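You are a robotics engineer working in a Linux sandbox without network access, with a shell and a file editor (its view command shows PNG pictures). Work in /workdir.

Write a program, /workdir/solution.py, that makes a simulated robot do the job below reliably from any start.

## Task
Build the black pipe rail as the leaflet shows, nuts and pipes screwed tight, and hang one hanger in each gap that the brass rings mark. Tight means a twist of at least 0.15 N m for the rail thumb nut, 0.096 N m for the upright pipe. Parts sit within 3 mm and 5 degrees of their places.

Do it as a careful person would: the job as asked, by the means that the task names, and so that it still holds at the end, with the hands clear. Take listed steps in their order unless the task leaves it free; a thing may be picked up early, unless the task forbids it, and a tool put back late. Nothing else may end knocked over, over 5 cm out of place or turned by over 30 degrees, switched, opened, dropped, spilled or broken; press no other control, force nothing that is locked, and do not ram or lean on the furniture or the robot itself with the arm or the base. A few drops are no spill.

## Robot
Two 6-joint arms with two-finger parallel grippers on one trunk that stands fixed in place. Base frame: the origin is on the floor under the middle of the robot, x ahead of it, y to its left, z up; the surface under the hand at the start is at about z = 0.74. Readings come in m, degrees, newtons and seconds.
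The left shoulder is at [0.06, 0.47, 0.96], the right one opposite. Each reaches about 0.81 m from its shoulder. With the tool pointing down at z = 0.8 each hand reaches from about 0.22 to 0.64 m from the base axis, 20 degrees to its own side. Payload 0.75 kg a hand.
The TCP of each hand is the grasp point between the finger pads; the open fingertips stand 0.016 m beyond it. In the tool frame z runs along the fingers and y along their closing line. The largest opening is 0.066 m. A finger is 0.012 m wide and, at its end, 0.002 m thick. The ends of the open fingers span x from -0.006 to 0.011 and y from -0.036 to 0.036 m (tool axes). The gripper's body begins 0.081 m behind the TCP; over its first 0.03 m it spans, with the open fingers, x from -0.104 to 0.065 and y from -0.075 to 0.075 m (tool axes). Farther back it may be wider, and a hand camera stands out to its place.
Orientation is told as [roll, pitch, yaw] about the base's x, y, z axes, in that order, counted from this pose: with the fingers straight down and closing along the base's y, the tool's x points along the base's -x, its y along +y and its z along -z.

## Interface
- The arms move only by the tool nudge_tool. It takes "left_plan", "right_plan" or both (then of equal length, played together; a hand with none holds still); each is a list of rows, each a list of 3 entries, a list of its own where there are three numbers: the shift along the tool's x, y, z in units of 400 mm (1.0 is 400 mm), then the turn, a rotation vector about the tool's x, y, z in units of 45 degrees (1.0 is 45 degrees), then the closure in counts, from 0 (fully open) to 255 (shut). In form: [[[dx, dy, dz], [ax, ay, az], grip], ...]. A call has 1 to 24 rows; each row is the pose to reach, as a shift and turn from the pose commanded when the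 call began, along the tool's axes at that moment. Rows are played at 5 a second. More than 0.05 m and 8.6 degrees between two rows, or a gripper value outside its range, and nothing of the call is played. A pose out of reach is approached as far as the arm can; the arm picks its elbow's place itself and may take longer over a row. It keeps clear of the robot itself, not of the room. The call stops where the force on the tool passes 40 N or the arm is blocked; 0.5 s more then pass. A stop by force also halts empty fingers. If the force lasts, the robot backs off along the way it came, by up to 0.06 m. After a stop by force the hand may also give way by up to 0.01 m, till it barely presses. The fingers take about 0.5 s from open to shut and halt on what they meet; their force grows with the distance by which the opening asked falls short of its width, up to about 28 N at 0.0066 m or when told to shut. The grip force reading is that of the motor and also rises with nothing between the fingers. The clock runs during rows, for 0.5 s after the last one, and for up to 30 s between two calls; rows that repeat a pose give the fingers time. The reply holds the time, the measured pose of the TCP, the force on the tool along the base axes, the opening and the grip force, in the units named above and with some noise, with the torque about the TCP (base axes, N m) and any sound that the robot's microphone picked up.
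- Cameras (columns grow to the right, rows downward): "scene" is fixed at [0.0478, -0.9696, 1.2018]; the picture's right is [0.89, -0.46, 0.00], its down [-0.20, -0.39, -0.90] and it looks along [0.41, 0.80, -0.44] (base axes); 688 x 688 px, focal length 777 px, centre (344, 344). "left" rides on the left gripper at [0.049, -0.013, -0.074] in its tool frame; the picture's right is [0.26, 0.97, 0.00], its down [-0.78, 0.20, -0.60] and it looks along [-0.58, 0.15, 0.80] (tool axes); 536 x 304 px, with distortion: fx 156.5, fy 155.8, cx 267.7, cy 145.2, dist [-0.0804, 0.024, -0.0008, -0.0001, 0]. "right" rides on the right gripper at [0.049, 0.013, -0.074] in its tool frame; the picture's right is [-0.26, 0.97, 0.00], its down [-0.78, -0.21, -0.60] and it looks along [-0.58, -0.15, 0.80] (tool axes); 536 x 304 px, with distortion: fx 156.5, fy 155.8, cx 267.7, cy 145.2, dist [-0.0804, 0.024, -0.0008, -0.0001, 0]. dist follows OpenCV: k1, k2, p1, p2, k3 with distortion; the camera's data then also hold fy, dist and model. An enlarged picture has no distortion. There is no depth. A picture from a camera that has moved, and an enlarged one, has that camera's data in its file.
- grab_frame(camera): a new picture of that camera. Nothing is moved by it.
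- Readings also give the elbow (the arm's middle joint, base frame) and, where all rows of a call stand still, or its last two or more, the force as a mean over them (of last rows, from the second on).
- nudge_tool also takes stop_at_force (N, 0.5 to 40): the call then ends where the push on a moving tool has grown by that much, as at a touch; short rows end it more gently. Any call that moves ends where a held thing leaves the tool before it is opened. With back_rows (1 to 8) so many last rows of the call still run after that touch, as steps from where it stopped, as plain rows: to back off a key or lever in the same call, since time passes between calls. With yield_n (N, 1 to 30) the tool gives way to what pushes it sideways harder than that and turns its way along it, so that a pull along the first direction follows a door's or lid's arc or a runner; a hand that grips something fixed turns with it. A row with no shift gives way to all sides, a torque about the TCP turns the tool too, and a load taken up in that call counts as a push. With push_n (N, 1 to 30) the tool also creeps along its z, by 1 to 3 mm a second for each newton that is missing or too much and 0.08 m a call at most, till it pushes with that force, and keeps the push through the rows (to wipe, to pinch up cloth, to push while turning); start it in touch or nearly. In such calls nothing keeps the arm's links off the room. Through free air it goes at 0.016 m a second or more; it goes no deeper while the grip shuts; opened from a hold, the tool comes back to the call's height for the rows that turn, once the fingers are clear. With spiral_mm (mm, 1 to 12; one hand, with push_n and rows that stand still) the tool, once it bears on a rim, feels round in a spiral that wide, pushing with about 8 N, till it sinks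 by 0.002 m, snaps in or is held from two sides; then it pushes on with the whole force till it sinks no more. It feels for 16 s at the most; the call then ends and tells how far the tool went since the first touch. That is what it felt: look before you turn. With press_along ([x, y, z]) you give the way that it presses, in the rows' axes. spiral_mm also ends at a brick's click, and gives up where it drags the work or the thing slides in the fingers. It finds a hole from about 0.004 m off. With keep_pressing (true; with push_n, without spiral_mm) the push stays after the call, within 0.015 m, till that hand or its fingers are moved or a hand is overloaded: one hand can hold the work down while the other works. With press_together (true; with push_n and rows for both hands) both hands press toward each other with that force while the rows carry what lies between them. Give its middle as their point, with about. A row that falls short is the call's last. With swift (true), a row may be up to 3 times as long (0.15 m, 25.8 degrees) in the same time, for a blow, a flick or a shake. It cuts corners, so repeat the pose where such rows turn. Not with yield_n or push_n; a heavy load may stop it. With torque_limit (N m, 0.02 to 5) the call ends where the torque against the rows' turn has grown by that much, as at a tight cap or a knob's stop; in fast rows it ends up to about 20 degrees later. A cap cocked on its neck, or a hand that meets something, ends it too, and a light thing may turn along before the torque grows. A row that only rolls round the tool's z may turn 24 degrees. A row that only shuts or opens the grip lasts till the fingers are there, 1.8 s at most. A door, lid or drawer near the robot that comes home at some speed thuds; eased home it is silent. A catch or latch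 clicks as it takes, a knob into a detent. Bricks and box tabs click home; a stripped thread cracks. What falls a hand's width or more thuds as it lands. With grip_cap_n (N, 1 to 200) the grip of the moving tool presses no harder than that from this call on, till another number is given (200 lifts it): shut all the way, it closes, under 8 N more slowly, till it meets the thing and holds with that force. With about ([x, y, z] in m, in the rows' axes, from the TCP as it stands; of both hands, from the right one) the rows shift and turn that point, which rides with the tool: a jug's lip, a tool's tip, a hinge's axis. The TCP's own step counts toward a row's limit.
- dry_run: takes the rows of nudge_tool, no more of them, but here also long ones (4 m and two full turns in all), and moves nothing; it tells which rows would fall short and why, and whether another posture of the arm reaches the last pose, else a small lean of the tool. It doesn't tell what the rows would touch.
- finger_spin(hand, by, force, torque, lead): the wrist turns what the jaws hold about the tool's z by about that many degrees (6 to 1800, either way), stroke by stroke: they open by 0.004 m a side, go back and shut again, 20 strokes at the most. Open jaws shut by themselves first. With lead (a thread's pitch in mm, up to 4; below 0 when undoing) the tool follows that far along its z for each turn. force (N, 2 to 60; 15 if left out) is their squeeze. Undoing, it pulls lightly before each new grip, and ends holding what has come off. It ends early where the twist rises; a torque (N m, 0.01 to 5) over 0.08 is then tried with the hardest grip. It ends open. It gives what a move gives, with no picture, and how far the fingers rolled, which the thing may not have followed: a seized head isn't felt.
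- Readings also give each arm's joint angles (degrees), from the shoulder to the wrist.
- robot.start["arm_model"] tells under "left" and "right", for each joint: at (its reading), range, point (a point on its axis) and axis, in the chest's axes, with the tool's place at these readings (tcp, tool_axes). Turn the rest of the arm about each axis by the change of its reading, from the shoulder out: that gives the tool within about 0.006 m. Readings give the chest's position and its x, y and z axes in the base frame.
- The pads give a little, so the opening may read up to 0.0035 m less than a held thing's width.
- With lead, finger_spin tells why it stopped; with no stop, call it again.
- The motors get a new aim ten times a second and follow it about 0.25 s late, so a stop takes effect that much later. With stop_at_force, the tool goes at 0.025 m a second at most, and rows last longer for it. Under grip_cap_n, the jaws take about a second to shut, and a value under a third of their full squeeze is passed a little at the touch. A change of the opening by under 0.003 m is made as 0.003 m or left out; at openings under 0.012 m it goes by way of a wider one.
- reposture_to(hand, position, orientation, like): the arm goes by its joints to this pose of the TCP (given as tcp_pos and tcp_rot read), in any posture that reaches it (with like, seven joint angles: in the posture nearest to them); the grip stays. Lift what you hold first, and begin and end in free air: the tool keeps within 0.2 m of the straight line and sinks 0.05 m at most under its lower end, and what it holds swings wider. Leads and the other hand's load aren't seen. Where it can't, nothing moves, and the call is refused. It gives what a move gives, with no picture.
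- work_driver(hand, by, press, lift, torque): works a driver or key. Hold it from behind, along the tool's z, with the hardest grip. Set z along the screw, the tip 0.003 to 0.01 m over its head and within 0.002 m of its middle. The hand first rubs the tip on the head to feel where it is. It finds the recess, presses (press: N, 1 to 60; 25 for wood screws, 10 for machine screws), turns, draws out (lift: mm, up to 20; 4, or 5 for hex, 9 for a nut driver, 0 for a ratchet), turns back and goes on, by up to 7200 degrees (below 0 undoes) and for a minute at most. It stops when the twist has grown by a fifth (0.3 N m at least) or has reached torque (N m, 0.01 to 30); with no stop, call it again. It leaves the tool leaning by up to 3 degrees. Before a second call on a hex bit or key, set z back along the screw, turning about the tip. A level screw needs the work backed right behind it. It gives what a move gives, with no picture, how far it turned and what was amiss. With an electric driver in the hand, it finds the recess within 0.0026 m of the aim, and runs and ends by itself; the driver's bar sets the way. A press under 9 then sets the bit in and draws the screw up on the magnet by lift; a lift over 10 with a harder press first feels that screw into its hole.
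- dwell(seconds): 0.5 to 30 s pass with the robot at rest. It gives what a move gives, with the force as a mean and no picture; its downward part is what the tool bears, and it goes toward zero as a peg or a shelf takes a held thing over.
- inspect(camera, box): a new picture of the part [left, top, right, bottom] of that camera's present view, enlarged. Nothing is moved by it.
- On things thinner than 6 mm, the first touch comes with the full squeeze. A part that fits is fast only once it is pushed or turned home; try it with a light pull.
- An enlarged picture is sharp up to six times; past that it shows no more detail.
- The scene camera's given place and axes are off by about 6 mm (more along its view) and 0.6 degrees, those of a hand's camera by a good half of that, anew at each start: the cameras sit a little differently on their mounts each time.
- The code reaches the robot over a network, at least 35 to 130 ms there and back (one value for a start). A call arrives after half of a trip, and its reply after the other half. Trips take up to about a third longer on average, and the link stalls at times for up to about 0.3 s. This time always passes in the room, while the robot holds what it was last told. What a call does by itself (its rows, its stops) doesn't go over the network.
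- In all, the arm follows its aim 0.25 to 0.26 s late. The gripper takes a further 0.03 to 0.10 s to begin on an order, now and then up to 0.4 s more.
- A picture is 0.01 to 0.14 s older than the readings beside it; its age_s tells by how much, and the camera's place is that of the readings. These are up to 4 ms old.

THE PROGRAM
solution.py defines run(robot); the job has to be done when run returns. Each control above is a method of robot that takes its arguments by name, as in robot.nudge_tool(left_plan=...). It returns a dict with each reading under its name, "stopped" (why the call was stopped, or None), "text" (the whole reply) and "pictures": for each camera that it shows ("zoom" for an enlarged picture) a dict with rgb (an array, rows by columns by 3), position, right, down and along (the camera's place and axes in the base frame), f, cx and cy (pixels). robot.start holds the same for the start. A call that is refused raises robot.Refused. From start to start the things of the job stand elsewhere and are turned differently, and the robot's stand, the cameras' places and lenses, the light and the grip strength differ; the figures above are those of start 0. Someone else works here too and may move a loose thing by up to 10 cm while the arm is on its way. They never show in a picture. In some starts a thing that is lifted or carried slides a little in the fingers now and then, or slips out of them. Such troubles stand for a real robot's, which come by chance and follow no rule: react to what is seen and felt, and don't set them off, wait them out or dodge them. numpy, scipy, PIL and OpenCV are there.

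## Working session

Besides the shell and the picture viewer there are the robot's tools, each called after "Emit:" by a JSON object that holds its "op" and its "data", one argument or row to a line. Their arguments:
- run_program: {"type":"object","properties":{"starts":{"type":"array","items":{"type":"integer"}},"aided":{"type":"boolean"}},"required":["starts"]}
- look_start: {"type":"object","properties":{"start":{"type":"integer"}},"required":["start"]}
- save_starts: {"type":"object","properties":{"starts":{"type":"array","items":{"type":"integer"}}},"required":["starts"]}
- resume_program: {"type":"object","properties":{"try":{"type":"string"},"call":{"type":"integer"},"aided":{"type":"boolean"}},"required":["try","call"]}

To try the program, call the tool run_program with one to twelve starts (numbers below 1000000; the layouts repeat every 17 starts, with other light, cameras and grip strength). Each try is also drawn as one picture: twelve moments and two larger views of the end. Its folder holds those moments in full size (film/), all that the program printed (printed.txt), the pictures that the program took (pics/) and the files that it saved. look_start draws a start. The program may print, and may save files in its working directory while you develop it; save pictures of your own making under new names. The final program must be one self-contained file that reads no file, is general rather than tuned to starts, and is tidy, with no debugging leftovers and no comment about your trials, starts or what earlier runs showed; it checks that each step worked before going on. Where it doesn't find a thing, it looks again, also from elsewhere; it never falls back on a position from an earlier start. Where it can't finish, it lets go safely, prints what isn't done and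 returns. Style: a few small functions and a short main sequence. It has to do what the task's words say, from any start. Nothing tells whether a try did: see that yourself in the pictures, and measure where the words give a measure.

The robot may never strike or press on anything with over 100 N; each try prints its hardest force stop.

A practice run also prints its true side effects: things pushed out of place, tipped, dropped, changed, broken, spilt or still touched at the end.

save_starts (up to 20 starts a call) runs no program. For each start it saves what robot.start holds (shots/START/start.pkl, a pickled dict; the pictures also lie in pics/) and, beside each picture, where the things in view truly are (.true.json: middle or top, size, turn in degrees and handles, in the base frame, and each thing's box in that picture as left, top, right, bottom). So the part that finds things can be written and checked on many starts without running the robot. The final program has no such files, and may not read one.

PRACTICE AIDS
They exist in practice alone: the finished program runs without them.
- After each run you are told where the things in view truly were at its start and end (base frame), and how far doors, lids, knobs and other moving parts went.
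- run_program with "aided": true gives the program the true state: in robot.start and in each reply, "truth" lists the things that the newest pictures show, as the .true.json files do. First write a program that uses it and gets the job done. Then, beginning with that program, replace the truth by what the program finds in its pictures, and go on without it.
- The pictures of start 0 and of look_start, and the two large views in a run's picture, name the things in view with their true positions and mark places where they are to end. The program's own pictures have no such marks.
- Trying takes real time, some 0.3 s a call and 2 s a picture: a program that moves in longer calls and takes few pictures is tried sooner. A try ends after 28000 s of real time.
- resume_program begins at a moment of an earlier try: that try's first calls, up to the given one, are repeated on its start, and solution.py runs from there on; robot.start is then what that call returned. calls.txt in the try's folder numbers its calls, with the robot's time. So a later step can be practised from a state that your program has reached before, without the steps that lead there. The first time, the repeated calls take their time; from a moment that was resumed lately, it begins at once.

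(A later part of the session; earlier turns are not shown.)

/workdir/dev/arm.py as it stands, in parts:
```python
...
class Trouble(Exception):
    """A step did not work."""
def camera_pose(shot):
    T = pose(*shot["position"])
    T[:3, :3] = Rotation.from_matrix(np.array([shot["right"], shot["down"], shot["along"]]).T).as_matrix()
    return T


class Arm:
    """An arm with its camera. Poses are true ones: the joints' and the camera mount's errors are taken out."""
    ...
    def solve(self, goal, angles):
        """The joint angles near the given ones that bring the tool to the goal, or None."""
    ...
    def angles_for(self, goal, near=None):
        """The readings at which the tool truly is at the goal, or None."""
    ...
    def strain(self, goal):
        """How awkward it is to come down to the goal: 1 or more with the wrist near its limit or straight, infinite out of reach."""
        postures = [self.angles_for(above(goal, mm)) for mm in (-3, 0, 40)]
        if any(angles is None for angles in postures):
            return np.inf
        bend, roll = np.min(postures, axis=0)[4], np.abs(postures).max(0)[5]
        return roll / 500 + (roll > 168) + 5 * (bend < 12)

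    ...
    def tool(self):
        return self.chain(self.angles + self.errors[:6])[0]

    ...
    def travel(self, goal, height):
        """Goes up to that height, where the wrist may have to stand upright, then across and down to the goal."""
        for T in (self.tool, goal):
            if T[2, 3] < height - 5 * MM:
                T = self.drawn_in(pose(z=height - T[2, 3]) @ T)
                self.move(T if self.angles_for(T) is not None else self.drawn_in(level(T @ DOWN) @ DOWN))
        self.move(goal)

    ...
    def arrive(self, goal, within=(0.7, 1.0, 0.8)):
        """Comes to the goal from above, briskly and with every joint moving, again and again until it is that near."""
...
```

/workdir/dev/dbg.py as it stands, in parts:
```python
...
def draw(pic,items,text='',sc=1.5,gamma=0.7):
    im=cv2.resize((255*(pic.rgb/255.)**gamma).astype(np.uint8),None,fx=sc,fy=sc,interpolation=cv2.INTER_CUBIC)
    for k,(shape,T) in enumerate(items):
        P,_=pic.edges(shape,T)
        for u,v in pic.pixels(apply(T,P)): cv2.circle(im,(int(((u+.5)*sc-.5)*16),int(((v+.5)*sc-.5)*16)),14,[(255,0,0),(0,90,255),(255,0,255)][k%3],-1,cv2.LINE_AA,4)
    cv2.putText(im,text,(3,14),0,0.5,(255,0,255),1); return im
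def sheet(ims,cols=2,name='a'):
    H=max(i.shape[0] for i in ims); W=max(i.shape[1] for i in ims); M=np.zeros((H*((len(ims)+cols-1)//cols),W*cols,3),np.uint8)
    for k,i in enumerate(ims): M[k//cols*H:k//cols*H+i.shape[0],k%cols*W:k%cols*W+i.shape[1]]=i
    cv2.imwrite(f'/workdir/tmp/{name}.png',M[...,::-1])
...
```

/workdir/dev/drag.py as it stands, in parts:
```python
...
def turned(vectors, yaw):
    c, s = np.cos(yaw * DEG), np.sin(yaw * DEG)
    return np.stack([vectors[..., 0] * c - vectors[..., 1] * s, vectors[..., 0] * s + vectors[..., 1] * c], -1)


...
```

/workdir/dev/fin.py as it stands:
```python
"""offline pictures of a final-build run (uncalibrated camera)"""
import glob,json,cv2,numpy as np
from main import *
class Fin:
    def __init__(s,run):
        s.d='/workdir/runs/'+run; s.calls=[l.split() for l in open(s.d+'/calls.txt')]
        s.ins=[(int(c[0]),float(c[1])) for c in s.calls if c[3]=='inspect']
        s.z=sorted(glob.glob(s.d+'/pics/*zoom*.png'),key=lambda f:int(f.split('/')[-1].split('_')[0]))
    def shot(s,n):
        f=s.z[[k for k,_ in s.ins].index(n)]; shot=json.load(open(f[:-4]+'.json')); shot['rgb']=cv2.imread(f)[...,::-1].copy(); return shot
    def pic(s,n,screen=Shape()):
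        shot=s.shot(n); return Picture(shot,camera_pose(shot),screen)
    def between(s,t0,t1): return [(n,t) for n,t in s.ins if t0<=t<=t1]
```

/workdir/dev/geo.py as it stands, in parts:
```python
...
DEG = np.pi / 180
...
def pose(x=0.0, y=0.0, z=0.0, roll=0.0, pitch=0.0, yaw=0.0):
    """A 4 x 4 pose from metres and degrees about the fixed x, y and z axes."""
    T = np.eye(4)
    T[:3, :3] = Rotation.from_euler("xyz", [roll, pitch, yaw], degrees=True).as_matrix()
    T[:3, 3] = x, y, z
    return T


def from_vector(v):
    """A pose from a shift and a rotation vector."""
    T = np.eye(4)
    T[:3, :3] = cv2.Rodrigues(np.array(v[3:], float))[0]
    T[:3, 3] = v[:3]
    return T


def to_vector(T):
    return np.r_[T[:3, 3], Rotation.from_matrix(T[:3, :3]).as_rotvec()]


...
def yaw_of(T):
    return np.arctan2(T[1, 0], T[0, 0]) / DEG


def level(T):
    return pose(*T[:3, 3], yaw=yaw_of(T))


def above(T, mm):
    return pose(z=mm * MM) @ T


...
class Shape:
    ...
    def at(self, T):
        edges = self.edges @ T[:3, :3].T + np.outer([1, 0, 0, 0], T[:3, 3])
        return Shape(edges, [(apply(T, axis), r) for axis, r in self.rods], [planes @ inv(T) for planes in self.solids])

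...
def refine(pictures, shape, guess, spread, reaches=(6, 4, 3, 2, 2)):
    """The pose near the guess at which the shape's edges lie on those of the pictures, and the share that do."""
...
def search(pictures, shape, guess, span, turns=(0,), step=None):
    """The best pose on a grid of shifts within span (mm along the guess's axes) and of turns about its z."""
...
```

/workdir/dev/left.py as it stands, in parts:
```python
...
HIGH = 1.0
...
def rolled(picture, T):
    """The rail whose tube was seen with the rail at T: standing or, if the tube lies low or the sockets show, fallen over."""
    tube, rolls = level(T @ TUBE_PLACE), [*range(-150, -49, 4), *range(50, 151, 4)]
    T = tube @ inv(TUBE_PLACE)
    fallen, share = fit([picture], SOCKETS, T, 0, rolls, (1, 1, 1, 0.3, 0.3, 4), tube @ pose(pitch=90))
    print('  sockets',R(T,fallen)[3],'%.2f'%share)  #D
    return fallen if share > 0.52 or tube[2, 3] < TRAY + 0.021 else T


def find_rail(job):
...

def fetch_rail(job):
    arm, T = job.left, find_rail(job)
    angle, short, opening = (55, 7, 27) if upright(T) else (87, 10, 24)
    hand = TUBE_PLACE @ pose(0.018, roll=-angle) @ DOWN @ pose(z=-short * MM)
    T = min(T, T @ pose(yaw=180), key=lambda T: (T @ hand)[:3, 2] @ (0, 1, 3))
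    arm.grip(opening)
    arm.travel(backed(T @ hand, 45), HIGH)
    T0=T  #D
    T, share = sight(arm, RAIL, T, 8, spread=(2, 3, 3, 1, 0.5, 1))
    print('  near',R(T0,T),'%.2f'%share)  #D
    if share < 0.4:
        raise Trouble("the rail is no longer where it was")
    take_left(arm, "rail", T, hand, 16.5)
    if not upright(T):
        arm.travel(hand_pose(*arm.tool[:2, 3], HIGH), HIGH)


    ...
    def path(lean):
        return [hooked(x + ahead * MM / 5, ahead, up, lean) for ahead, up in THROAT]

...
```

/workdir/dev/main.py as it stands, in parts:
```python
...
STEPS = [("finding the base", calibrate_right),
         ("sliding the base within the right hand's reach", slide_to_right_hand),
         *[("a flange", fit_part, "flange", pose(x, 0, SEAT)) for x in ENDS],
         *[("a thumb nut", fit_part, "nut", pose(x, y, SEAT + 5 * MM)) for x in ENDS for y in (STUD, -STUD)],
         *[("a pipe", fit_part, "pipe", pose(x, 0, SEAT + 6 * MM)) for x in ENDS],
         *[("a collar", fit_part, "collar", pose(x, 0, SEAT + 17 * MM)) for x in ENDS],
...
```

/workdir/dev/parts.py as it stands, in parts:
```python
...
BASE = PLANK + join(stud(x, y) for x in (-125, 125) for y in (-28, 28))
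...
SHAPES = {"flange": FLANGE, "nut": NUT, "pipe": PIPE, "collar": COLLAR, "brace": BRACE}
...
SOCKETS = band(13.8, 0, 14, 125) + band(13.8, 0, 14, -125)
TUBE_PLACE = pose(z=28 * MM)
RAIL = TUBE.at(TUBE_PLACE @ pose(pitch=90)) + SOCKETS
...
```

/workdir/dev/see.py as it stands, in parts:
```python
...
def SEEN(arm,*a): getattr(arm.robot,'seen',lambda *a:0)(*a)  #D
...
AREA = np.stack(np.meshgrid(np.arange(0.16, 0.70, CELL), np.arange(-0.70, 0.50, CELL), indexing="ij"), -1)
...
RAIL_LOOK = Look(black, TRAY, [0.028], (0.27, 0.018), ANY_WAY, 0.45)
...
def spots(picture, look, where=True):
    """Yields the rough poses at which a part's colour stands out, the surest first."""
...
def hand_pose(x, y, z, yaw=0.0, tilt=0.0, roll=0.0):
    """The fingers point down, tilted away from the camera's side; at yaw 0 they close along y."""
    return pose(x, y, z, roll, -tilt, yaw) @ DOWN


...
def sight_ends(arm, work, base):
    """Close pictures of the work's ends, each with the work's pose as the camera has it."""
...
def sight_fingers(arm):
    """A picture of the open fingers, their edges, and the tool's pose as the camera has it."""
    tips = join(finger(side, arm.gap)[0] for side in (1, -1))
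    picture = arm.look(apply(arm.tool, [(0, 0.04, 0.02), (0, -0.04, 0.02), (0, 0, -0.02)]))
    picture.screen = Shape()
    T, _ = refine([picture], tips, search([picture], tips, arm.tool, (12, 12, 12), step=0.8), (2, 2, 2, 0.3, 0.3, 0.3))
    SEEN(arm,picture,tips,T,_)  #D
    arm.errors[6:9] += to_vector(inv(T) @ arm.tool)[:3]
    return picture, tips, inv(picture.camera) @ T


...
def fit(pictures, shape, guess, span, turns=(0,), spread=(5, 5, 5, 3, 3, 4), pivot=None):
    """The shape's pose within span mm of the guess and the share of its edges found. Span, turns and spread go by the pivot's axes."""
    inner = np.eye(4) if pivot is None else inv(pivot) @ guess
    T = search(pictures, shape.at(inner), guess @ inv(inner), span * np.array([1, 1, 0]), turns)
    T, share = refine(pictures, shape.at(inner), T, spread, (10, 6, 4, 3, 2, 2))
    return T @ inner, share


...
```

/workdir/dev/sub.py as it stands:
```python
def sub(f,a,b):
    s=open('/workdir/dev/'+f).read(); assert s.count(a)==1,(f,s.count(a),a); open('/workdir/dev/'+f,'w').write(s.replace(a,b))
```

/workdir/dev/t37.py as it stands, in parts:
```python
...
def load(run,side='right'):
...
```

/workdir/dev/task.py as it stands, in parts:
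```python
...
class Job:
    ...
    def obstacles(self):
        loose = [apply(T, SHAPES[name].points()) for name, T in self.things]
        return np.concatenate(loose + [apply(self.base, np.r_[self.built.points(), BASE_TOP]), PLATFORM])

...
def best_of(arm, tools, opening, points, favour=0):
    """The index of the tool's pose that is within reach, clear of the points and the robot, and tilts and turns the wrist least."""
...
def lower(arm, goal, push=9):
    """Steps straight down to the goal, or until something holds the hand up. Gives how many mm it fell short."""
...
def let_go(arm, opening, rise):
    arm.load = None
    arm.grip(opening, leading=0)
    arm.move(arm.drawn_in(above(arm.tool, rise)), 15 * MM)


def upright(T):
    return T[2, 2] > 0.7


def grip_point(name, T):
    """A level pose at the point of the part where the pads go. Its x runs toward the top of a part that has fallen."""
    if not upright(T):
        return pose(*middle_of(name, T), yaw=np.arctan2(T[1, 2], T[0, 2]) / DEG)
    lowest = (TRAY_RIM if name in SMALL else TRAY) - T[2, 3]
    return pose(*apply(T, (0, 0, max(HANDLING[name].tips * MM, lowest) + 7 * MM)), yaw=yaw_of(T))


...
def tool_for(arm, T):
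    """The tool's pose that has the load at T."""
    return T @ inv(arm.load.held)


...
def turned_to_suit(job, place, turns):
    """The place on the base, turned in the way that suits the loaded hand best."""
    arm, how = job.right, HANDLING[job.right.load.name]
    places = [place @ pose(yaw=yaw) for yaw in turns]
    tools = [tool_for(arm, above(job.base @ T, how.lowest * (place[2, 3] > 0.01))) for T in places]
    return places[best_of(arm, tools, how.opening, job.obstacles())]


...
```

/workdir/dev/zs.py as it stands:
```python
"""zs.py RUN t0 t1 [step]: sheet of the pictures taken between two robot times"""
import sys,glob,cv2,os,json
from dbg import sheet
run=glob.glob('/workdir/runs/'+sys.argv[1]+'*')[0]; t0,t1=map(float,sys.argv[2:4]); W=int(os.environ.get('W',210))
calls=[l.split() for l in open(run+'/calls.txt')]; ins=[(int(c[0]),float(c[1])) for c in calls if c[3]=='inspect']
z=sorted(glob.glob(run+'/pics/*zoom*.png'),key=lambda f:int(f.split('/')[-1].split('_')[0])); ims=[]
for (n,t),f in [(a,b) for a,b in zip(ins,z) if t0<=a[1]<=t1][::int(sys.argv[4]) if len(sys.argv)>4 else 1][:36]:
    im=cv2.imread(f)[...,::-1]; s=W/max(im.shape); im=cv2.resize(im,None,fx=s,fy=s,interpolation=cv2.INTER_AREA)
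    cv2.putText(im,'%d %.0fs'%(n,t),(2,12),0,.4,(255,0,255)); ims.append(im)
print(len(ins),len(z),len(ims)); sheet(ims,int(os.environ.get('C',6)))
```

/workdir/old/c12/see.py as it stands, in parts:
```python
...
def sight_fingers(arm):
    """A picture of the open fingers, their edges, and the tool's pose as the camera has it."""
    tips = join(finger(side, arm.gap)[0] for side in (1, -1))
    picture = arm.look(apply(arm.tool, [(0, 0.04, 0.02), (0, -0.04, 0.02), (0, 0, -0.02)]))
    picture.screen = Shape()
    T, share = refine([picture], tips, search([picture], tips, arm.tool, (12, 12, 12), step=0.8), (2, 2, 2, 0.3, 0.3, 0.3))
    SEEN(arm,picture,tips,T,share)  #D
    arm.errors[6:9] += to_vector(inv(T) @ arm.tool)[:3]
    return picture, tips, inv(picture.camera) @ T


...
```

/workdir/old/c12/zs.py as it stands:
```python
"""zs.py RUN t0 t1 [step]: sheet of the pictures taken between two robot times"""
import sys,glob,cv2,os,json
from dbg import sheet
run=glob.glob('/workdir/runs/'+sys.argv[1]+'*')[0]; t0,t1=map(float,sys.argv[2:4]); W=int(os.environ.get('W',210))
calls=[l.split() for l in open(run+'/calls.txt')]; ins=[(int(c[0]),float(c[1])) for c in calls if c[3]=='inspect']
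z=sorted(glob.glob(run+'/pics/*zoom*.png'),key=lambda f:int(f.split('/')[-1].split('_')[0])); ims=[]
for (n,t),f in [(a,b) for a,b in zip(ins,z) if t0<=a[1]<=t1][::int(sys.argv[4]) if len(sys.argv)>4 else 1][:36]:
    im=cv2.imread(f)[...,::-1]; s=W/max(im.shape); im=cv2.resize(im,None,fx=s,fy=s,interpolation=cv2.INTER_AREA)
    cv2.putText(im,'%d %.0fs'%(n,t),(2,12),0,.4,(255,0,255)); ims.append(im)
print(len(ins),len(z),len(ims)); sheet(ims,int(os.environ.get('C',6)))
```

```bash
cd /workdir/dev; cat > /tmp/t.py <<'E'
import sys,pickle; sys.path.insert(0,'/workdir/dev')
from fin import *
from dbg import draw,sheet
import see
F=Fin('067_start241')
np.set_printoptions(suppress=True,precision=3)
built=BASE
for s in STEPS[2:13]: built=built+SHAPES[s[2]].at(s[3])
base=pose(.468,-.107,.761,yaw=17)
class Fake:
    start=pickle.load(open('/workdir/shots/241/start.pkl','rb'))
    def inspect(s,camera,box):
        s.n=s.queue.pop(0); return {'pictures':{'zoom':F.shot(s.n)}}
    def seen(s,pic,shape,T,share,*a): print('   seen',s.n,'%.2f'%share); ims.append(draw(pic,[(shape,T)],'%d %.2f'%(s.n,share),.7))
r=Fake(); arm=Arm(r,'left'); ims=[]
ins=[n for n,t in F.ins if t>2700]
groups=[]
for n in ins:
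    if groups and n==groups[-1][-1]+1: groups[-1].append(n)
    else: groups.append([n])
groups=[g for g in groups if F.shot(g[0])['position'][1]>-0.06 or True]
for g in groups: print(g,np.round(F.shot(g[0])['position'],2),end='; ')
E
python /tmp/t.py | cut -c1-2500
```

```text
[2110, 2111] [ 0.36 -0.2   0.89]; [2117, 2118] [ 0.35 -0.2   0.88]; [2122, 2123] [ 0.35 -0.2   1.01]; [2127] [ 0.34 -0.08  1.1 ]; [2130] [ 0.33 -0.28  1.11]; [2133] [ 0.5  -0.23  1.1 ]; [2136] [ 0.42 -0.47  1.1 ]; [2139] [ 0.33 -0.4   1.1 ]; [2142] [ 0.23 -0.55  1.1 ]; [2145] [ 0.36 -0.56  1.1 ]; [2148] [ 0.48 -0.56  1.1 ]; [2151] [ 0.4  -0.16  1.1 ]; [2166, 2167] [ 0.46 -0.15  1.1 ]; [2188, 2189] [ 0.46 -0.15  1.1 ]; [2196, 2197, 2198] [0.42 0.07 1.01]; [2202, 2203, 2204] [0.43 0.08 1.06]; [2208, 2209, 2210] [ 0.3  -0.    1.05]; [2215, 2216, 2217] [0.37 0.07 1.02]; [2221, 2222] [0.44 0.03 1.07]; [2226, 2227, 2228] [0.27 0.04 1.01]; [2232, 2233] [0.45 0.04 1.06]; [2236, 2237] [0.38 0.03 1.05]; [2249, 2250] [ 0.47 -0.16  1.1 ]; [2257, 2258, 2259] [0.42 0.07 1.01]; [2263, 2264, 2265] [0.43 0.08 1.06]; [2269, 2270, 2271] [ 0.3  -0.    1.05]; [2276, 2277, 2278] [0.37 0.07 1.02]; [2282, 2283] [0.44 0.03 1.07]; [2287, 2288, 2289] [0.27 0.04 1.01]; [2293, 2294] [0.45 0.04 1.07]; [2297, 2298] [0.38 0.03 1.06]; [2309, 2310] [ 0.47 -0.16  1.1 ]; [2317, 2318, 2319] [0.42 0.07 1.01]; [2323, 2324, 2325] [0.43 0.08 1.06]; [2329, 2330, 2331] [0.3  0.   1.05]; [2336, 2337, 2338] [0.37 0.07 1.01]; [2342, 2343] [0.44 0.03 1.07]; [2347, 2348, 2349] [0.27 0.04 1.01]; [2353, 2354] [0.45 0.04 1.07]; [2357, 2358] [0.38 0.03 1.06]; [2369, 2370] [ 0.47 -0.16  1.1 ]; [2377, 2378, 2379] [0.41 0.07 1.01]; [2383, 2384, 2385] [0.43 0.08 1.06]; [2389, 2390, 2391] [ 0.3  -0.    1.05]; [2396, 2397, 2398] [0.37 0.07 1.01]; [2402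, 2403] [0.44 0.03 1.07]; [2407, 2408, 2409] [0.27 0.05 1.01]; [2413, 2414] [0.45 0.04 1.07]; [2417, 2418] [0.38 0.03 1.06]; [2429, 2430] [ 0.47 -0.16  1.1 ]; [2437, 2438, 2439] [0.42 0.07 1.01]; [2443, 2444, 2445] [0.43 0.08 1.06]; [2449, 2450, 2451] [ 0.3  -0.    1.05]; [2456, 2457, 2458] [0.37 0.07 1.02]; [2462, 2463] [0.44 0.03 1.07]; [2467, 2468, 2469] [0.27 0.05 1.01]; [2473, 2474] [0.45 0.04 1.06]; [2477, 2478] [0.38 0.03 1.05]; [2489, 2490] [ 0.47 -0.16  1.1 ]; [2497, 2498, 2499] [0.42 0.07 1.01]; [2503, 2504, 2505] [0.43 0.08 1.06]; [2509, 2510, 2511] [ 0.3  -0.    1.05]; [2516, 2517, 2518] [0.37 0.07 1.02]; [2522, 2523] [0.44 0.03 1.07]; [2527, 2528, 2529] [0.27 0.05 1.01]; [2533, 2534] [0.45 0.05 1.07]; [2537, 2538] [0.38 0.03 1.06]; 
```

```bash
cd /workdir/dev; cat >> /tmp/t.py <<'E'
print()
G=[g for g in groups if 2196<=g[0]<=2237]
def goto(n):
    read=pose(*-arm.lens_offset)@camera_pose(F.shot(n))@inv(arm.mount); arm.angles=arm.solve(read,arm.angles_for(read@from_vector(np.zeros(6))) ) if arm.angles_for(read) is not None else arm.angles
tips=None; n=0
for g in G:
    goto(g[0]); r.queue=list(g)
    tips=tips or sight_fingers(arm)
    try: s=sight_ends(arm,built,base)
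    except IndexError: s=[]; print('more pics wanted')
    n+=len(s); print(g,len(s),(arm.errors[6:9]*1e3).round(1),r.queue)
print(n); sheet(ims,4)
E
python /tmp/t.py | tail -20| cut -c1-150
```

```text
[2110, 2111] [ 0.36 -0.2   0.89]; [2117, 2118] [ 0.35 -0.2   0.88]; [2122, 2123] [ 0.35 -0.2   1.01]; [2127] [ 0.34 -0.08  1.1 ]; [2130] [ 0.33 -0.28 
   seen 2196 0.61
   seen 2198 0.71
[2196, 2197, 2198] 1 [-4.7  2.3 11.4] []
   seen 2204 0.48
[2202, 2203, 2204] 0 [-4.7  2.3 11.4] []
   seen 2210 0.66
[2208, 2209, 2210] 2 [-4.7  2.3 11.4] []
   seen 2217 0.72
[2215, 2216, 2217] 2 [-4.7  2.3 11.4] []
   seen 2222 0.68
[2221, 2222] 1 [-4.7  2.3 11.4] []
   seen 2228 0.70
[2226, 2227, 2228] 2 [-4.7  2.3 11.4] []
   seen 2233 0.63
[2232, 2233] 1 [-4.7  2.3 11.4] []
   seen 2237 0.70
[2236, 2237] 1 [-4.7  2.3 11.4] []
10
```

View /workdir/tmp/a.png

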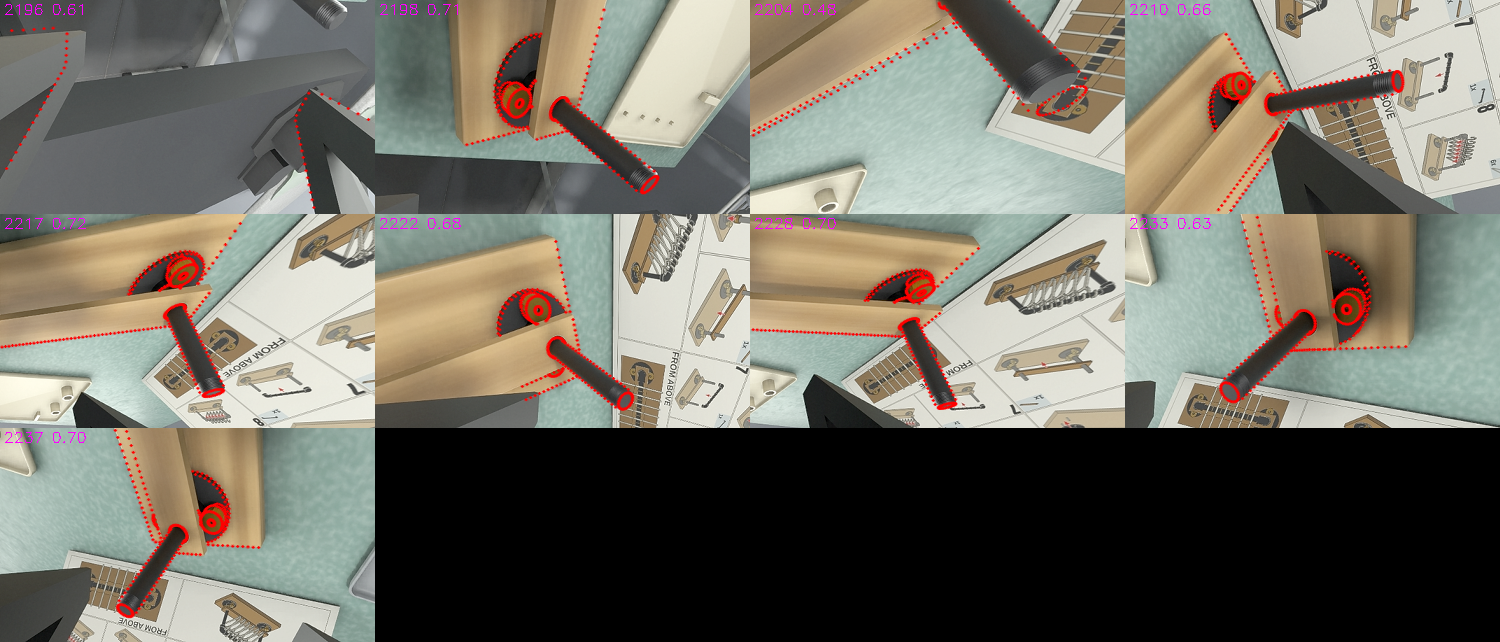

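```bash
cd /workdir/dev; python - <<'E'
import re
s=open('/tmp/t.py').read()
s=s.replace("s.n=s.queue.pop(0); return","s.n=s.queue.pop(0); sh=F.shot(s.n); print('      ',s.n,box,'real f %.0f c %.0f %.0f'%(sh['f'],sh['cx'],sh['cy']),sh['rgb'].shape,{k:v for k,v in sh.items() if k not in ('rgb','position','right','down','along','f','cx','cy')} if s.n==2198 else ''); return")
open('/tmp/t.py','w').write(s)
E
python /tmp/t.py | tail -40| cut -c1-250; grep -n "class Shape" -A48 geo.py
```

```text
[2110, 2111] [ 0.36 -0.2   0.89]; [2117, 2118] [ 0.35 -0.2   0.88]; [2122, 2123] [ 0.35 -0.2   1.01]; [2127] [ 0.34 -0.08  1.1 ]; [2130] [ 0.33 -0.28  1.11]; [2133] [ 0.5  -0.23  1.1 ]; [2136] [ 0.42 -0.47  1.1 ]; [2139] [ 0.33 -0.4   1.1 ]; [2142] [
       2196 [186, 86, 342, 183] real f 464 c 275 181 (306, 536, 3) 
   seen 2196 0.61
       2197 [0, 0, 536, 304] real f 148 c 268 145 (306, 536, 3) 
       2198 [230, 6, 351, 110] real f 424 c 202 402 (306, 536, 3) {'age_s': 0.02}
   seen 2198 0.71
[2196, 2197, 2198] 1 [-4.7  2.3 11.4] []
       2202 [0, 0, 536, 304] real f 148 c 268 145 (306, 536, 3) 
       2203 [357, 0, 532, 89] real f 397 c -156 412 (306, 536, 3) 
       2204 [224, 39, 315, 137] real f 453 c 261 321 (306, 536, 3) 
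   seen 2204 0.48
[2202, 2203, 2204] 0 [-4.7  2.3 11.4] []
       2208 [0, 0, 536, 304] real f 148 c 268 145 (306, 536, 3) 
       2209 [281, 81, 377, 166] real f 530 c 42 236 (306, 536, 3) 
       2210 [172, 170, 303, 273] real f 415 c 351 -66 (306, 536, 3) 
   seen 2210 0.66
[2208, 2209, 2210] 2 [-4.7  2.3 11.4] []
       2215 [0, 0, 536, 304] real f 148 c 268 145 (306, 536, 3) 
       2216 [337, 0, 448, 150] real f 290 c 12 288 (306, 536, 3) 
       2217 [190, 27, 281, 155] real f 358 c 347 281 (306, 536, 3) 
   seen 2217 0.72
[2215, 2216, 2217] 2 [-4.7  2.3 11.4] []
       2221 [0, 0, 536, 304] real f 148 c 268 145 (306, 536, 3) 
       2222 [185, 11, 278, 119] real f 407 c 368 375 (306, 536, 3) 
   seen 2222 0.68
[2221, 2222] 1 [-4.7  2.3 11.4] []
       2226 [0, 0, 536, 304] real f 148 c 268 145 (306, 536, 3) 
       2227 [340, 43, 428, 157] real f 352 c -36 270 (306, 536, 3) 
       2228 [215, 18, 294, 160] real f 314 c 298 268 (306, 536, 3) 
   seen 2228 0.70
[2226, 2227, 2228] 2 [-4.7  2.3 11.4] []
       2232 [0, 0, 536, 304] real f 148 c 268 145 (306, 536, 3) 
       2233 [235, 29, 342, 120] real f 481 c 202 381 (306, 536, 3) 
   seen 2233 0.63
[2232, 2233] 1 [-4.7  2.3 11.4] []
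       2236 [0, 0, 536, 304] real f 148 c 268 145 (306, 536, 3) 
       2237 [220, 35, 311, 135] real f 439 c 274 330 (306, 536, 3) 
   seen 2237 0.70
[2236, 2237] 1 [-4.7  2.3 11.4] []
10
61:class Shape:
62-    """Edges, rods whose outline depends on the eye, and convex solids that hide things.
63-
64-    An edge is a point, its tangent and, if it shows only against the background, the normals of its two faces."""
65-
66-    def __init__(self, edges=(), rods=(), solids=()):
67-        self.edges = np.reshape(edges, (-1, 4, 3))
68-        self.rods = list(rods)
69-        self.solids = list(solids)
70-
71-    def __add__(self, other):
72-        return Shape(np.r_[self.edges, other.edges], self.rods + other.rods, self.solids + other.solids)
73-
74-    def at(self, T):
75-        edges = self.edges @ T[:3, :3].T + np.outer([1, 0, 0, 0], T[:3, 3])
76-        return Shape(edges, [(apply(T, axis), r) for axis, r in self.rods], [planes @ inv(T) for planes in self.solids])
77-
78-    def outline(self, eye):
79-        """All edge points and tangents for an eye, hidden ones included."""
80-        edges = [self.edges[((eye - self.edges[:, :1]) * self.edges[:, 2:]).sum(2).prod(1) <= 0, :2]]
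81-        for axis, r in self.rods:
82-            along = unit(axis[-1] - axis[0])
83-            out = eye - axis[0] - (eye - axis[0]) @ along * along
84-            c = min(r / norm(out), 1.0)
85-            for side in (1, -1):
86-                rim = r * (c * unit(out) + side * np.sqrt(1 - c * c) * np.cross(along, unit(out)))
87-                edges.append(np.stack([axis + rim, np.broadcast_to(along, axis.shape)], 1))
88-        edges = np.concatenate(edges)
89-        return edges[:, 0], edges[:, 1]
90-
91-    def points(self):
92-        """Points all over the shape."""
93-        return self.outline(np.array([1.0, 1.0, 9.0]))[0]
94-
95-    def distance(self, points):
96-        """How near the nearest of the points comes to the solids."""
97-        return min((points @ planes[:, :3].T + planes[:, 3]).max(1).min() for planes in self.solids)
98-
99-    def hides(self, points, eye):
100-        """Which of the points lie behind one of the solids."""
101-        hidden = np.zeros(len(points), bool)
102-        rays = unit(eye - points)
103-        for planes in self.solids:
104-            depth = points @ planes[:, :3].T + planes[:, 3] + 0.1 * MM
105-            slope = rays @ planes[:, :3].T + 1e-12
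106-            enter = np.where(slope < 0, -depth / slope, 0).max(1)
107-            leave = np.where(slope > 0, -depth / slope, np.inf).min(1)
108-            hidden |= np.minimum(leave, norm(eye - points, axis=1)) > np.maximum(enter, 0)
109-        return hidden
```

```bash
cd /workdir/dev; cat > /tmp/t2.py <<'E'
import sys,pickle; sys.path.insert(0,'/workdir/dev')
from main import *
class Fake: start=pickle.load(open('/workdir/shots/245/start.pkl','rb'))
a=Arm(Fake(),'right'); print(a.pivots[:3].round(3),a.limits[2])
for tilt in 0,4,12:
  for z in .88,.9,.917,.935,.944,.962:
    r=.5
    while a.angles_for(hand_pose(*(a.pivots[0,:2]+turned(np.array([r,0]),27)),z,27,tilt)) is not None: r+=.001
    print(tilt,z,round(r,3),end=' | ')
  print()
E
python /tmp/t2.py; grep -h "plan $" ../runs/06[15]*/out.txt | awk '{print $(NF-1)}' | sort | uniq -c; W=300 C=4 python zs.py 067_start245 2700 2800 3
```

```text
[[ 0.06  -0.47   0.912]
 [ 0.06  -0.47   0.96 ]
 [ 0.158 -0.41   1.244]] [  2. 178.]
0 0.88 0.594 | 0 0.9 0.59 | 0 0.917 0.586 | 0 0.935 0.581 | 0 0.944 0.578 | 0 0.962 0.572 | 
4 0.88 0.608 | 4 0.9 0.604 | 4 0.917 0.6 | 4 0.935 0.595 | 4 0.944 0.592 | 4 0.962 0.586 | 
12 0.88 0.637 | 12 0.9 0.633 | 12 0.917 0.628 | 12 0.935 0.623 | 12 0.944 0.621 | 12 0.962 0.615 | 
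     17 0.000
      2 0.001
      3 0.002
      1 0.003
      1 0.004
      1 0.005
965 965 4
```

View /workdir/runs/067_start245/film.png

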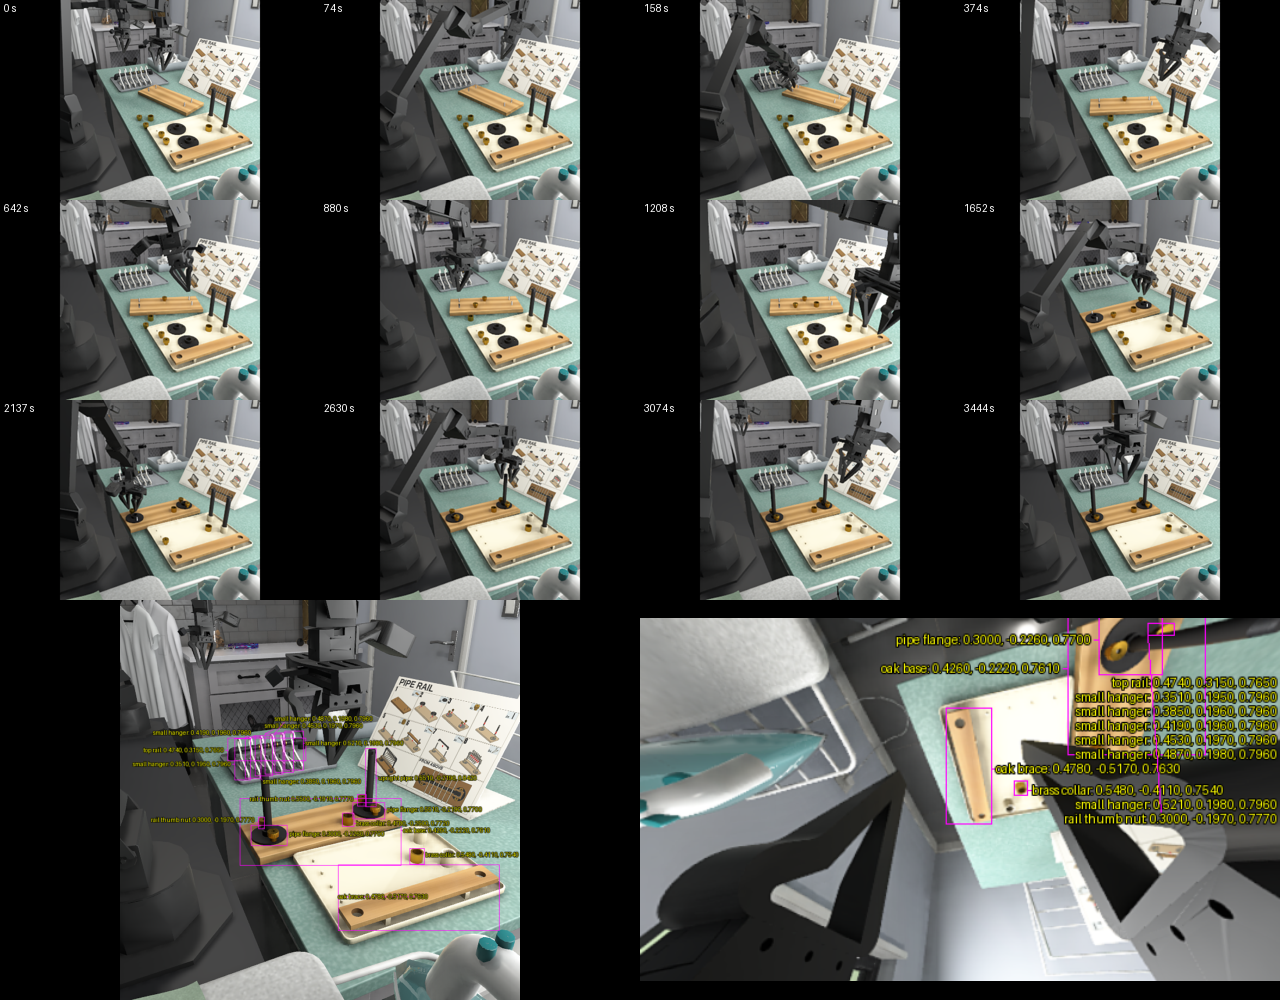

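```bash
cd /workdir; head -5 runs/061_start212/fits.txt; for r in runs/061_* runs/065_* runs/054_*; do echo -n "$r: "; grep -h "sight_fingers" $r/fits.txt | awk '{printf "%s:%s  ", $1,$3}'; echo; done | head -40; sed -n 1,52p dev/exp.py | grep -n "seen" -A8 | head -30
```

```text
runs/061_start174: 
runs/061_start175: 
runs/061_start181: 
runs/061_start215: 
runs/061_start216: 
runs/061_start217: 
runs/061_start218: 
runs/061_start219: 
runs/061_start220: 
runs/061_start221: 
runs/061_start222: 
runs/061_start223: 
runs/065_start227: 
runs/065_start229: 
runs/054_start170: 
runs/054_start172: 
runs/054_start173: 
runs/054_start176: 
runs/054_start177: 
runs/054_start180: 
runs/054_start181: 
runs/054_start182: 
runs/054_start184: 
runs/054_start185: 
runs/054_start188: 
runs/054_start194: head: cannot open 'runs/061_start212/fits.txt' for reading: No such file or directory
```

```bash
cd /workdir; head -5 runs/061_start215/fits.txt; grep -n "def seen" -A12 dev/rec.py dev/exp.py | cut -c1-220
```

```text
10 74 [393.4 -83.  969.6] 0.97
13 208 [ 394.4 -101.   762.8] 0.91
17 208 [ 393.1 -106.4  762.5] 0.80
21 208 [ 395.5 -108.8  760.7] 0.85
26 208 [ 392.7 -108.4  759.5] 0.87
dev/rec.py:14:    def seen(s,picture,shape,T,share,k=0):
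dev/rec.py-15-        im=draw(picture,[(shape,T)],'%d %.2f'%(s.n+k,share),sc=1); cv2.imwrite('fits/%d.jpg'%(s.n+k),im[...,::-1])
dev/rec.py-16-        print(s.n+k,len(shape.edges),(T[:3,3]*1e3).round(1),'%.2f'%share,file=s.fits,flush=True)
dev/rec.py-17-    def __getattr__(s,name):
dev/rec.py-18-        if name.startswith('_'): raise AttributeError(name)
dev/rec.py-19-        f=getattr(s._r,name)
dev/rec.py-20-        def g(**kw):
dev/rec.py-21-            r=f(**kw); s.n+=1; s._add(name,kw,r); return r
dev/rec.py-22-        return g
dev/rec.py-23-    def save(s): pickle.dump(s.log,open('log.pkl','wb'))
dev/rec.py-24-    def __reduce__(s): return (int,(s.n,))
dev/rec.py-25-def keep(job,label):
dev/rec.py-26-    r=job.right.robot; pickle.dump(job,open(f'state_{label}.pkl','wb')); print(f'== {label}: call {r.n} t={r.t:.0f} cpu={time.process_time():.0f} {time.strftime("%H:%M")}',flush=True)
```

```bash
cd /workdir; for r in runs/061_* runs/054_* runs/053_*; do echo -n "${r:5}: "; awk '$2==74{printf "%s:%s  ", $1,$NF}' $r/fits.txt; grep -h "^cal" $r/out.txt | tail -1 | cut -d'[' -f3 | awk '{printf "   mount %s %s %s", $(NF-5),$(NF-4),$(NF-3)}'; echo; done
```

```text
061_start174: 9:0.87  1517:0.88     mount -0.43 -1.6 -2.04
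061_start175: 9:0.98  1294:0.82     mount -1.38 3.07 -5.91
061_start181: 10:0.96     mount -0.45 -4.85 4.
061_start215: 10:0.97  1805:0.85     mount -0.14 -2.94 -2.78
061_start216: 9:0.94  2243:0.84     mount 4.76 -0.59 -0.63
061_start217: 9:0.98  1783:0.74     mount -3.09 1.8 5.09
061_start218: 9:0.91  1576:0.87     mount -1.86 1.52 0.71
061_start219: 9:0.98  1996:0.80     mount 0.4 -1.41 2.89
061_start220: 10:0.97  1366:0.82     mount 1.63 0.34 -3.43
061_start221: 9:0.97  1687:0.81     mount 0.86 5.43 -5.44
061_start222: 9:0.77  1739:0.79     mount -4.64 -1.42 6.86
061_start223: 9:0.97  2472:0.85     mount -0.53 0.86 -2.95
054_start170: 10:0.94  1580:0.66     mount 5.84 2.04 -3.99
054_start172: 9:0.98     mount -6.37 -3.15 4.64
054_start173: 9:0.96  1496:0.75     mount 0.83 2.38 4.58
054_start176: 9:0.94     mount 0.18 0.83 0.03
054_start177: 9:0.63  1765:0.89     mount 2.96 -1.14 -0.29
054_start180: 9:0.70  1698:0.86     mount -1.29 -5.98 0.75
054_start181: 10:0.97  2002:0.85     mount -1.44 2.31 1.18
054_start182: 10:0.94  1914:0.81     mount -6.69 4.21 4.91
054_start184: 9:0.90  1755:0.87     mount -0.52 -1.3 0.29
054_start185: 10:0.98     mount 1.7 -2.9 2.06
054_start188: 10:0.86  1538:0.77     mount 5.14 -0.92 -8.39
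054_start194: 9:0.94     mount -0.52 -0.55 -0.75
053_start155: 9:0.94     mount 0.56 4.76 0.03
053_start156: 9:0.85  1899:0.78  1967:0.80  2035:0.81  2103:0.80     mount 3.09 0.15 -1.63
053_start157: 9:0.69  1428:0.64     mount 2.7 3.04 -4.46
053_start158: 9:0.98  1343:0.86     mount 6.34 -3.3 -6.14
053_start159: 9:0.95     mount -0.72 -1.43 -0.13
053_start160: 9:0.89     mount 3.61 2.19 -2.43
053_start161: 9:0.73  1641:0.77     mount -2.46 1.49 5.72
053_start162: 9:0.69  1384:0.57     mount 3.94 -1.23 -10.13
053_start163: 10:0.59  1430:0.75     mount -0.98 2.37 0.82
053_start166: 10:0.94  1689:0.82     mount 2.08 -1.05 2.67
053_start168: 10:0.97     mount 2.21 -5.51 0.19
053_start169: 9:0.98  1787:0.82     mount -1.31 -2.07 -2.49
```

```bash
cd /workdir; for r in runs/061_* runs/053_start156 runs/053_start157 runs/054_start170; do echo -n "${r:5}: "; awk '$2==74{n++; k=0; next} n>=2 && k<8 {printf "%s ", $NF; k++}' $r/fits.txt; echo; done; sed -n '/^def calibrate(/,/^SURVEY/p' solution.py | head -20; cd dev; cat > /tmp/t3.py <<'E'
s=open('/tmp/t.py').read()
s=s.replace("print('      ',s.n,box","0 and print('      ',s.n,box")
s=s.replace("G=[g for g in groups if 2196<=g[0]<=2237]","G=[g for g in groups if int(sys.argv[1])<=g[0]<=int(sys.argv[1])+42]")
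s=s.replace("for g in groups: print(g,np.round(F.shot(g[0])['position'],2),end='; ')","")
s=s.replace("print(g,len(s),(arm.errors[6:9]*1e3).round(1),r.queue)","print(len(s),end='')").replace("print('   seen',s.n,'%.2f'%share);","print('  %.2f'%share,end=':');")
s=s.replace("yaw=17)","yaw=float(sys.argv[2]))")
exec(s)
E
for n in 2257 2317 2497; do python /tmp/t3.py $n 17;  done; python /tmp/t3.py 2196 -163
```

```text
061_start174: 0.70 0.73 0.43 0.65 0.62 0.69 0.69 0.72 
061_start175: 0.73 0.69 0.66 0.74 0.68 0.68 0.70 0.71 
061_start181: 
061_start215: 0.70 0.46 0.69 0.38 0.60 0.72 0.67 0.69 
061_start216: 0.67 0.48 0.65 0.62 0.69 0.71 0.68 0.70 
061_start217: 0.66 0.63 0.64 0.66 0.70 0.67 0.66 0.67 
061_start218: 0.76 0.73 0.66 0.76 0.69 0.66 0.69 0.73 
061_start219: 0.65 0.69 0.66 0.69 0.64 0.70 0.65 0.71 
061_start220: 0.68 0.74 0.60 0.67 0.71 0.68 0.68 0.70 
061_start221: 0.69 0.47 0.73 0.71 0.74 0.75 0.70 0.70 
061_start222: 0.77 0.75 0.49 0.67 0.75 0.73 0.75 0.75 
061_start223: 0.71 0.55 0.39 0.63 0.67 0.63 0.66 0.71 
053_start156: 0.59 0.64 0.44 0.55 0.57 0.67 0.38 0.64 0.57 0.58 0.41 0.56 0.58 0.68 0.35 0.65 0.59 0.61 0.67 0.54 0.57 0.67 0.35 0.67 0.58 0.59 0.61 0.56 0.59 0.66 0.36 0.66 
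053_start157: 0.66 0.40 0.74 0.31 0.69 0.69 0.71 0.70 
054_start170: 0.66 0.72 0.45 0.68 0.67 0.71 0.70 0.51 
def calibrate(arm, work, base, aside=0.0, lean=25):
    """Looks at the work from many sides to learn the arm's errors. Gives the base's pose as this arm has it."""
    sightings, tips = [], None
    for view in views_over(arm, base, aside, lean):
        arm.travel(view, 0.94 + aside / 4)
        tips = tips or sight_fingers(arm)
        sightings += sight_ends(arm, work, base)
    if len(sightings) < 7:
        raise Trouble("the base is not seen well")
    return fit_errors(arm, tips, sightings, work, pose(*base[:2, 3], TABLE + BOARD, yaw=yaw_of(base)))


SURVEY = [(0.36, -0.08, 15), (0.36, -0.28, 15), (0.52, -0.24, -30), (0.44, -0.48, -30), (0.36, -0.40, 15),

  0.61:  0.71:1  0.48:0  0.66:2  0.75:2  0.68:1  0.72:2  0.63:1  0.69:110

  0.63:  0.71:1  0.50:0  0.66:2  0.74:2  0.67:1  0.70:2  0.65:1  0.70:110

  0.79:  0.71:1  0.46:0  0.66:2  0.74:2  0.70:1  0.67:2  0.68:1  0.69:110

  0.61:  0.71:1  0.48:0  0.66:2  0.72:2  0.68:1  0.70:2  0.63:1  0.70:110
```

```bash
cd /workdir/dev; cat > /tmp/x.py <<'E'
from sub import sub
sub('task.py','''    return places[best_of(arm, tools, how.opening, job.obstacles())]
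''','''    favour = [-0.01 * arm.strain(tool_for(arm, above(job.base @ T, how.rim - 15))) for T in places]
    return places[best_of(arm, tools, how.opening, job.obstacles(), favour)]
''')
sub('task.py','''    """The place on the base, turned in the way that suits the loaded hand best."""''','''    """The place on the base, turned in the way that suits the loaded hand best, from the rim to where it lets go."""''')
sub('see.py','''    """A picture of the open fingers, their edges, and the tool's pose as the camera has it."""''','''    """How well a picture shows the open fingers; that picture, their edges, and the tool's pose as the camera has it."""''')
sub('see.py','''    T, _ = refine([picture], tips, search([picture], tips, arm.tool, (12, 12, 12), step=0.8), (2, 2, 2, 0.3, 0.3, 0.3))
    SEEN(arm,picture,tips,T,_)  #D
    arm.errors[6:9] += to_vector(inv(T) @ arm.tool)[:3]
    return picture, tips, inv(picture.camera) @ T
''','''    T, share = refine([picture], tips, search([picture], tips, arm.tool, (12, 12, 12), step=0.8), (2, 2, 2, 0.3, 0.3, 0.3))
    SEEN(arm,picture,tips,T,share)  #D
    print('fingers %.2f'%share,(arm.errors[6:9]+to_vector(inv(T) @ arm.tool)[:3]).round(4)*1e3)  #D
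    return share, (picture, tips, inv(picture.camera) @ T)
''')
sub('see.py','''    sightings, tips = [], None
''','''    sightings, tips, best = [], None, 0
''')
sub('see.py','''        tips = tips or sight_fingers(arm)
''','''        if best < 0.85:
            best, tips = max((best, tips), sight_fingers(arm), key=lambda seen: seen[0])
''')
sub('left.py','''    tube, rolls = level(T @ TUBE_PLACE), [*range(-150, -49, 4), *range(50, 151, 4)]
    T = tube @ inv(TUBE_PLACE)
    fallen, share = fit([picture], SOCKETS, T, 0, rolls, (1, 1, 1, 0.3, 0.3, 4), tube @ pose(pitch=90))
''','''    tube = level(T @ TUBE_PLACE)
    T = tube @ inv(TUBE_PLACE)
    fallen, share = fit([picture], SOCKETS, T, 0, range(50, 311, 4), (1, 1, 1, 0.3, 0.3, 4), tube @ pose(pitch=90))
''')
sub('left.py','''def fetch_rail(job):
    arm, T = job.left, find_rail(job)
    angle, short, opening = (55, 7, 27) if upright(T) else (87, 10, 24)
''','''def lay_rail(arm, T):
    """Lays the rail that was taken at T, on its back, down on its side and away from what it leaned on."""
    side, tube = np.sign(-arm.tool[1, 2] - 0.13), pose(*(T @ TUBE_PLACE)[:3, 3], yaw=(yaw_of(T) + 90) % 180 - 90)
    goal = tool_for(arm, tube @ pose(y=0.02 * side, roll=45 * side) @ inv(tube) @ T)
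    arm.arrive(above(goal, 25), (2, 3, 3))
    lower(arm, above(goal, 2), 6)
    let_go(arm, 28, 60)


def fetch_rail(job):
    """Takes the rail by its tube, from the side on which the hand will put it on; the hand leans little toward the hangers."""
    arm, T = job.left, find_rail(job)
    angles = np.sort(abs(np.copysign(np.arccos(np.clip(T[2, 2], -1, 1)), T[1, 2]) / DEG - np.array([-15, 30])))
    angle, short, opening = (55, 7, 27) if upright(T) else (np.clip(87, *angles), 11, 24)
''')
sub('left.py','''@ (0, 1, 3))''','''@ (0, 1, 7))''')
sub('left.py','''    if not upright(T):
        arm.travel(hand_pose(*arm.tool[:2, 3], HIGH), HIGH)
''','''    if angle > 97:
        lay_rail(arm, T)
        raise Trouble("the rail had to be turned over")
    if not upright(T):
        arm.travel(hand_pose(*arm.tool[:2, 3], HIGH), HIGH)
''')
E
PYTHONPATH=.:$PYTHONPATH python /tmp/x.py; cat > /tmp/t4.py <<'E'
import sys; sys.path.insert(0,'/workdir/dev')
from fin import *
import left,io,contextlib
for d in sorted(glob.glob('/workdir/runs/06[47]_*')):
    F=Fin(d.split('/')[-1]); done=0
    for k,(n,t) in enumerate(F.ins[:-1]):
        j=json.load(open(F.z[k][:-4]+'.json'))
        if norm(np.array(j['position'])-(0.366,0.259,1.095))<.03 and j['f']<170:
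            w=F.pic(n); p=F.pic(F.ins[k+1][0])
            for guess in spots(w,RAIL_LOOK,(AREA[...,0]>.24)&(AREA[...,1]>0.05)):
                T,share=fit([p],RAIL,guess,20,(-2,0,2)); print(d[-12:],n,'%.2f z %.3f'%(share,(T@TUBE_PLACE)[2,3]),end=''); rolled(p,T); break
            break
E
python /tmp/t4.py
```

```text
064_start224 1721 0.18 z 0.773  sockets -122.6 0.12
064_start225 1759 0.78 z 0.770  sockets -70.1 0.17
064_start226 1452 0.00 z 0.772  sockets 50.0 0.00
064_start227 4088 0.40 z 0.764  sockets 177.7 0.22
064_start230 1628 0.72 z 0.763  sockets -75.2 0.16
064_start231 1581 0.75 z 0.770  sockets 69.5 0.19
064_start232 1720 0.15 z 0.770  sockets -177.9 0.11
064_start233 1674 0.79 z 0.770  sockets 76.1 0.19
064_start234 1709 0.00 z 0.772  sockets -98.1 0.11
064_start235 1599 0.74 z 0.766  sockets -83.3 0.17
067_start236 2573 0.10 z 0.773  sockets -62.6 0.18
067_start237 1696 0.12 z 0.771  sockets -101.2 0.15
067_start238 1518 0.66 z 0.772  sockets -86.7 0.21
067_start239 1989 0.63 z 0.763  sockets 90.3 0.22
067_start240 2084 0.74 z 0.771  sockets 97.7 0.20
067_start242 1906 0.00 z 0.772  sockets -101.9 0.04
067_start243 1746 0.00 z 0.772  sockets 50.0 0.00
067_start244 1400 0.40 z 0.767  sockets 177.7 0.23
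067_start246 1585 0.72 z 0.779  sockets -75.2 0.14
067_start247 1842 0.10 z 0.772  sockets 105.6 0.14
```

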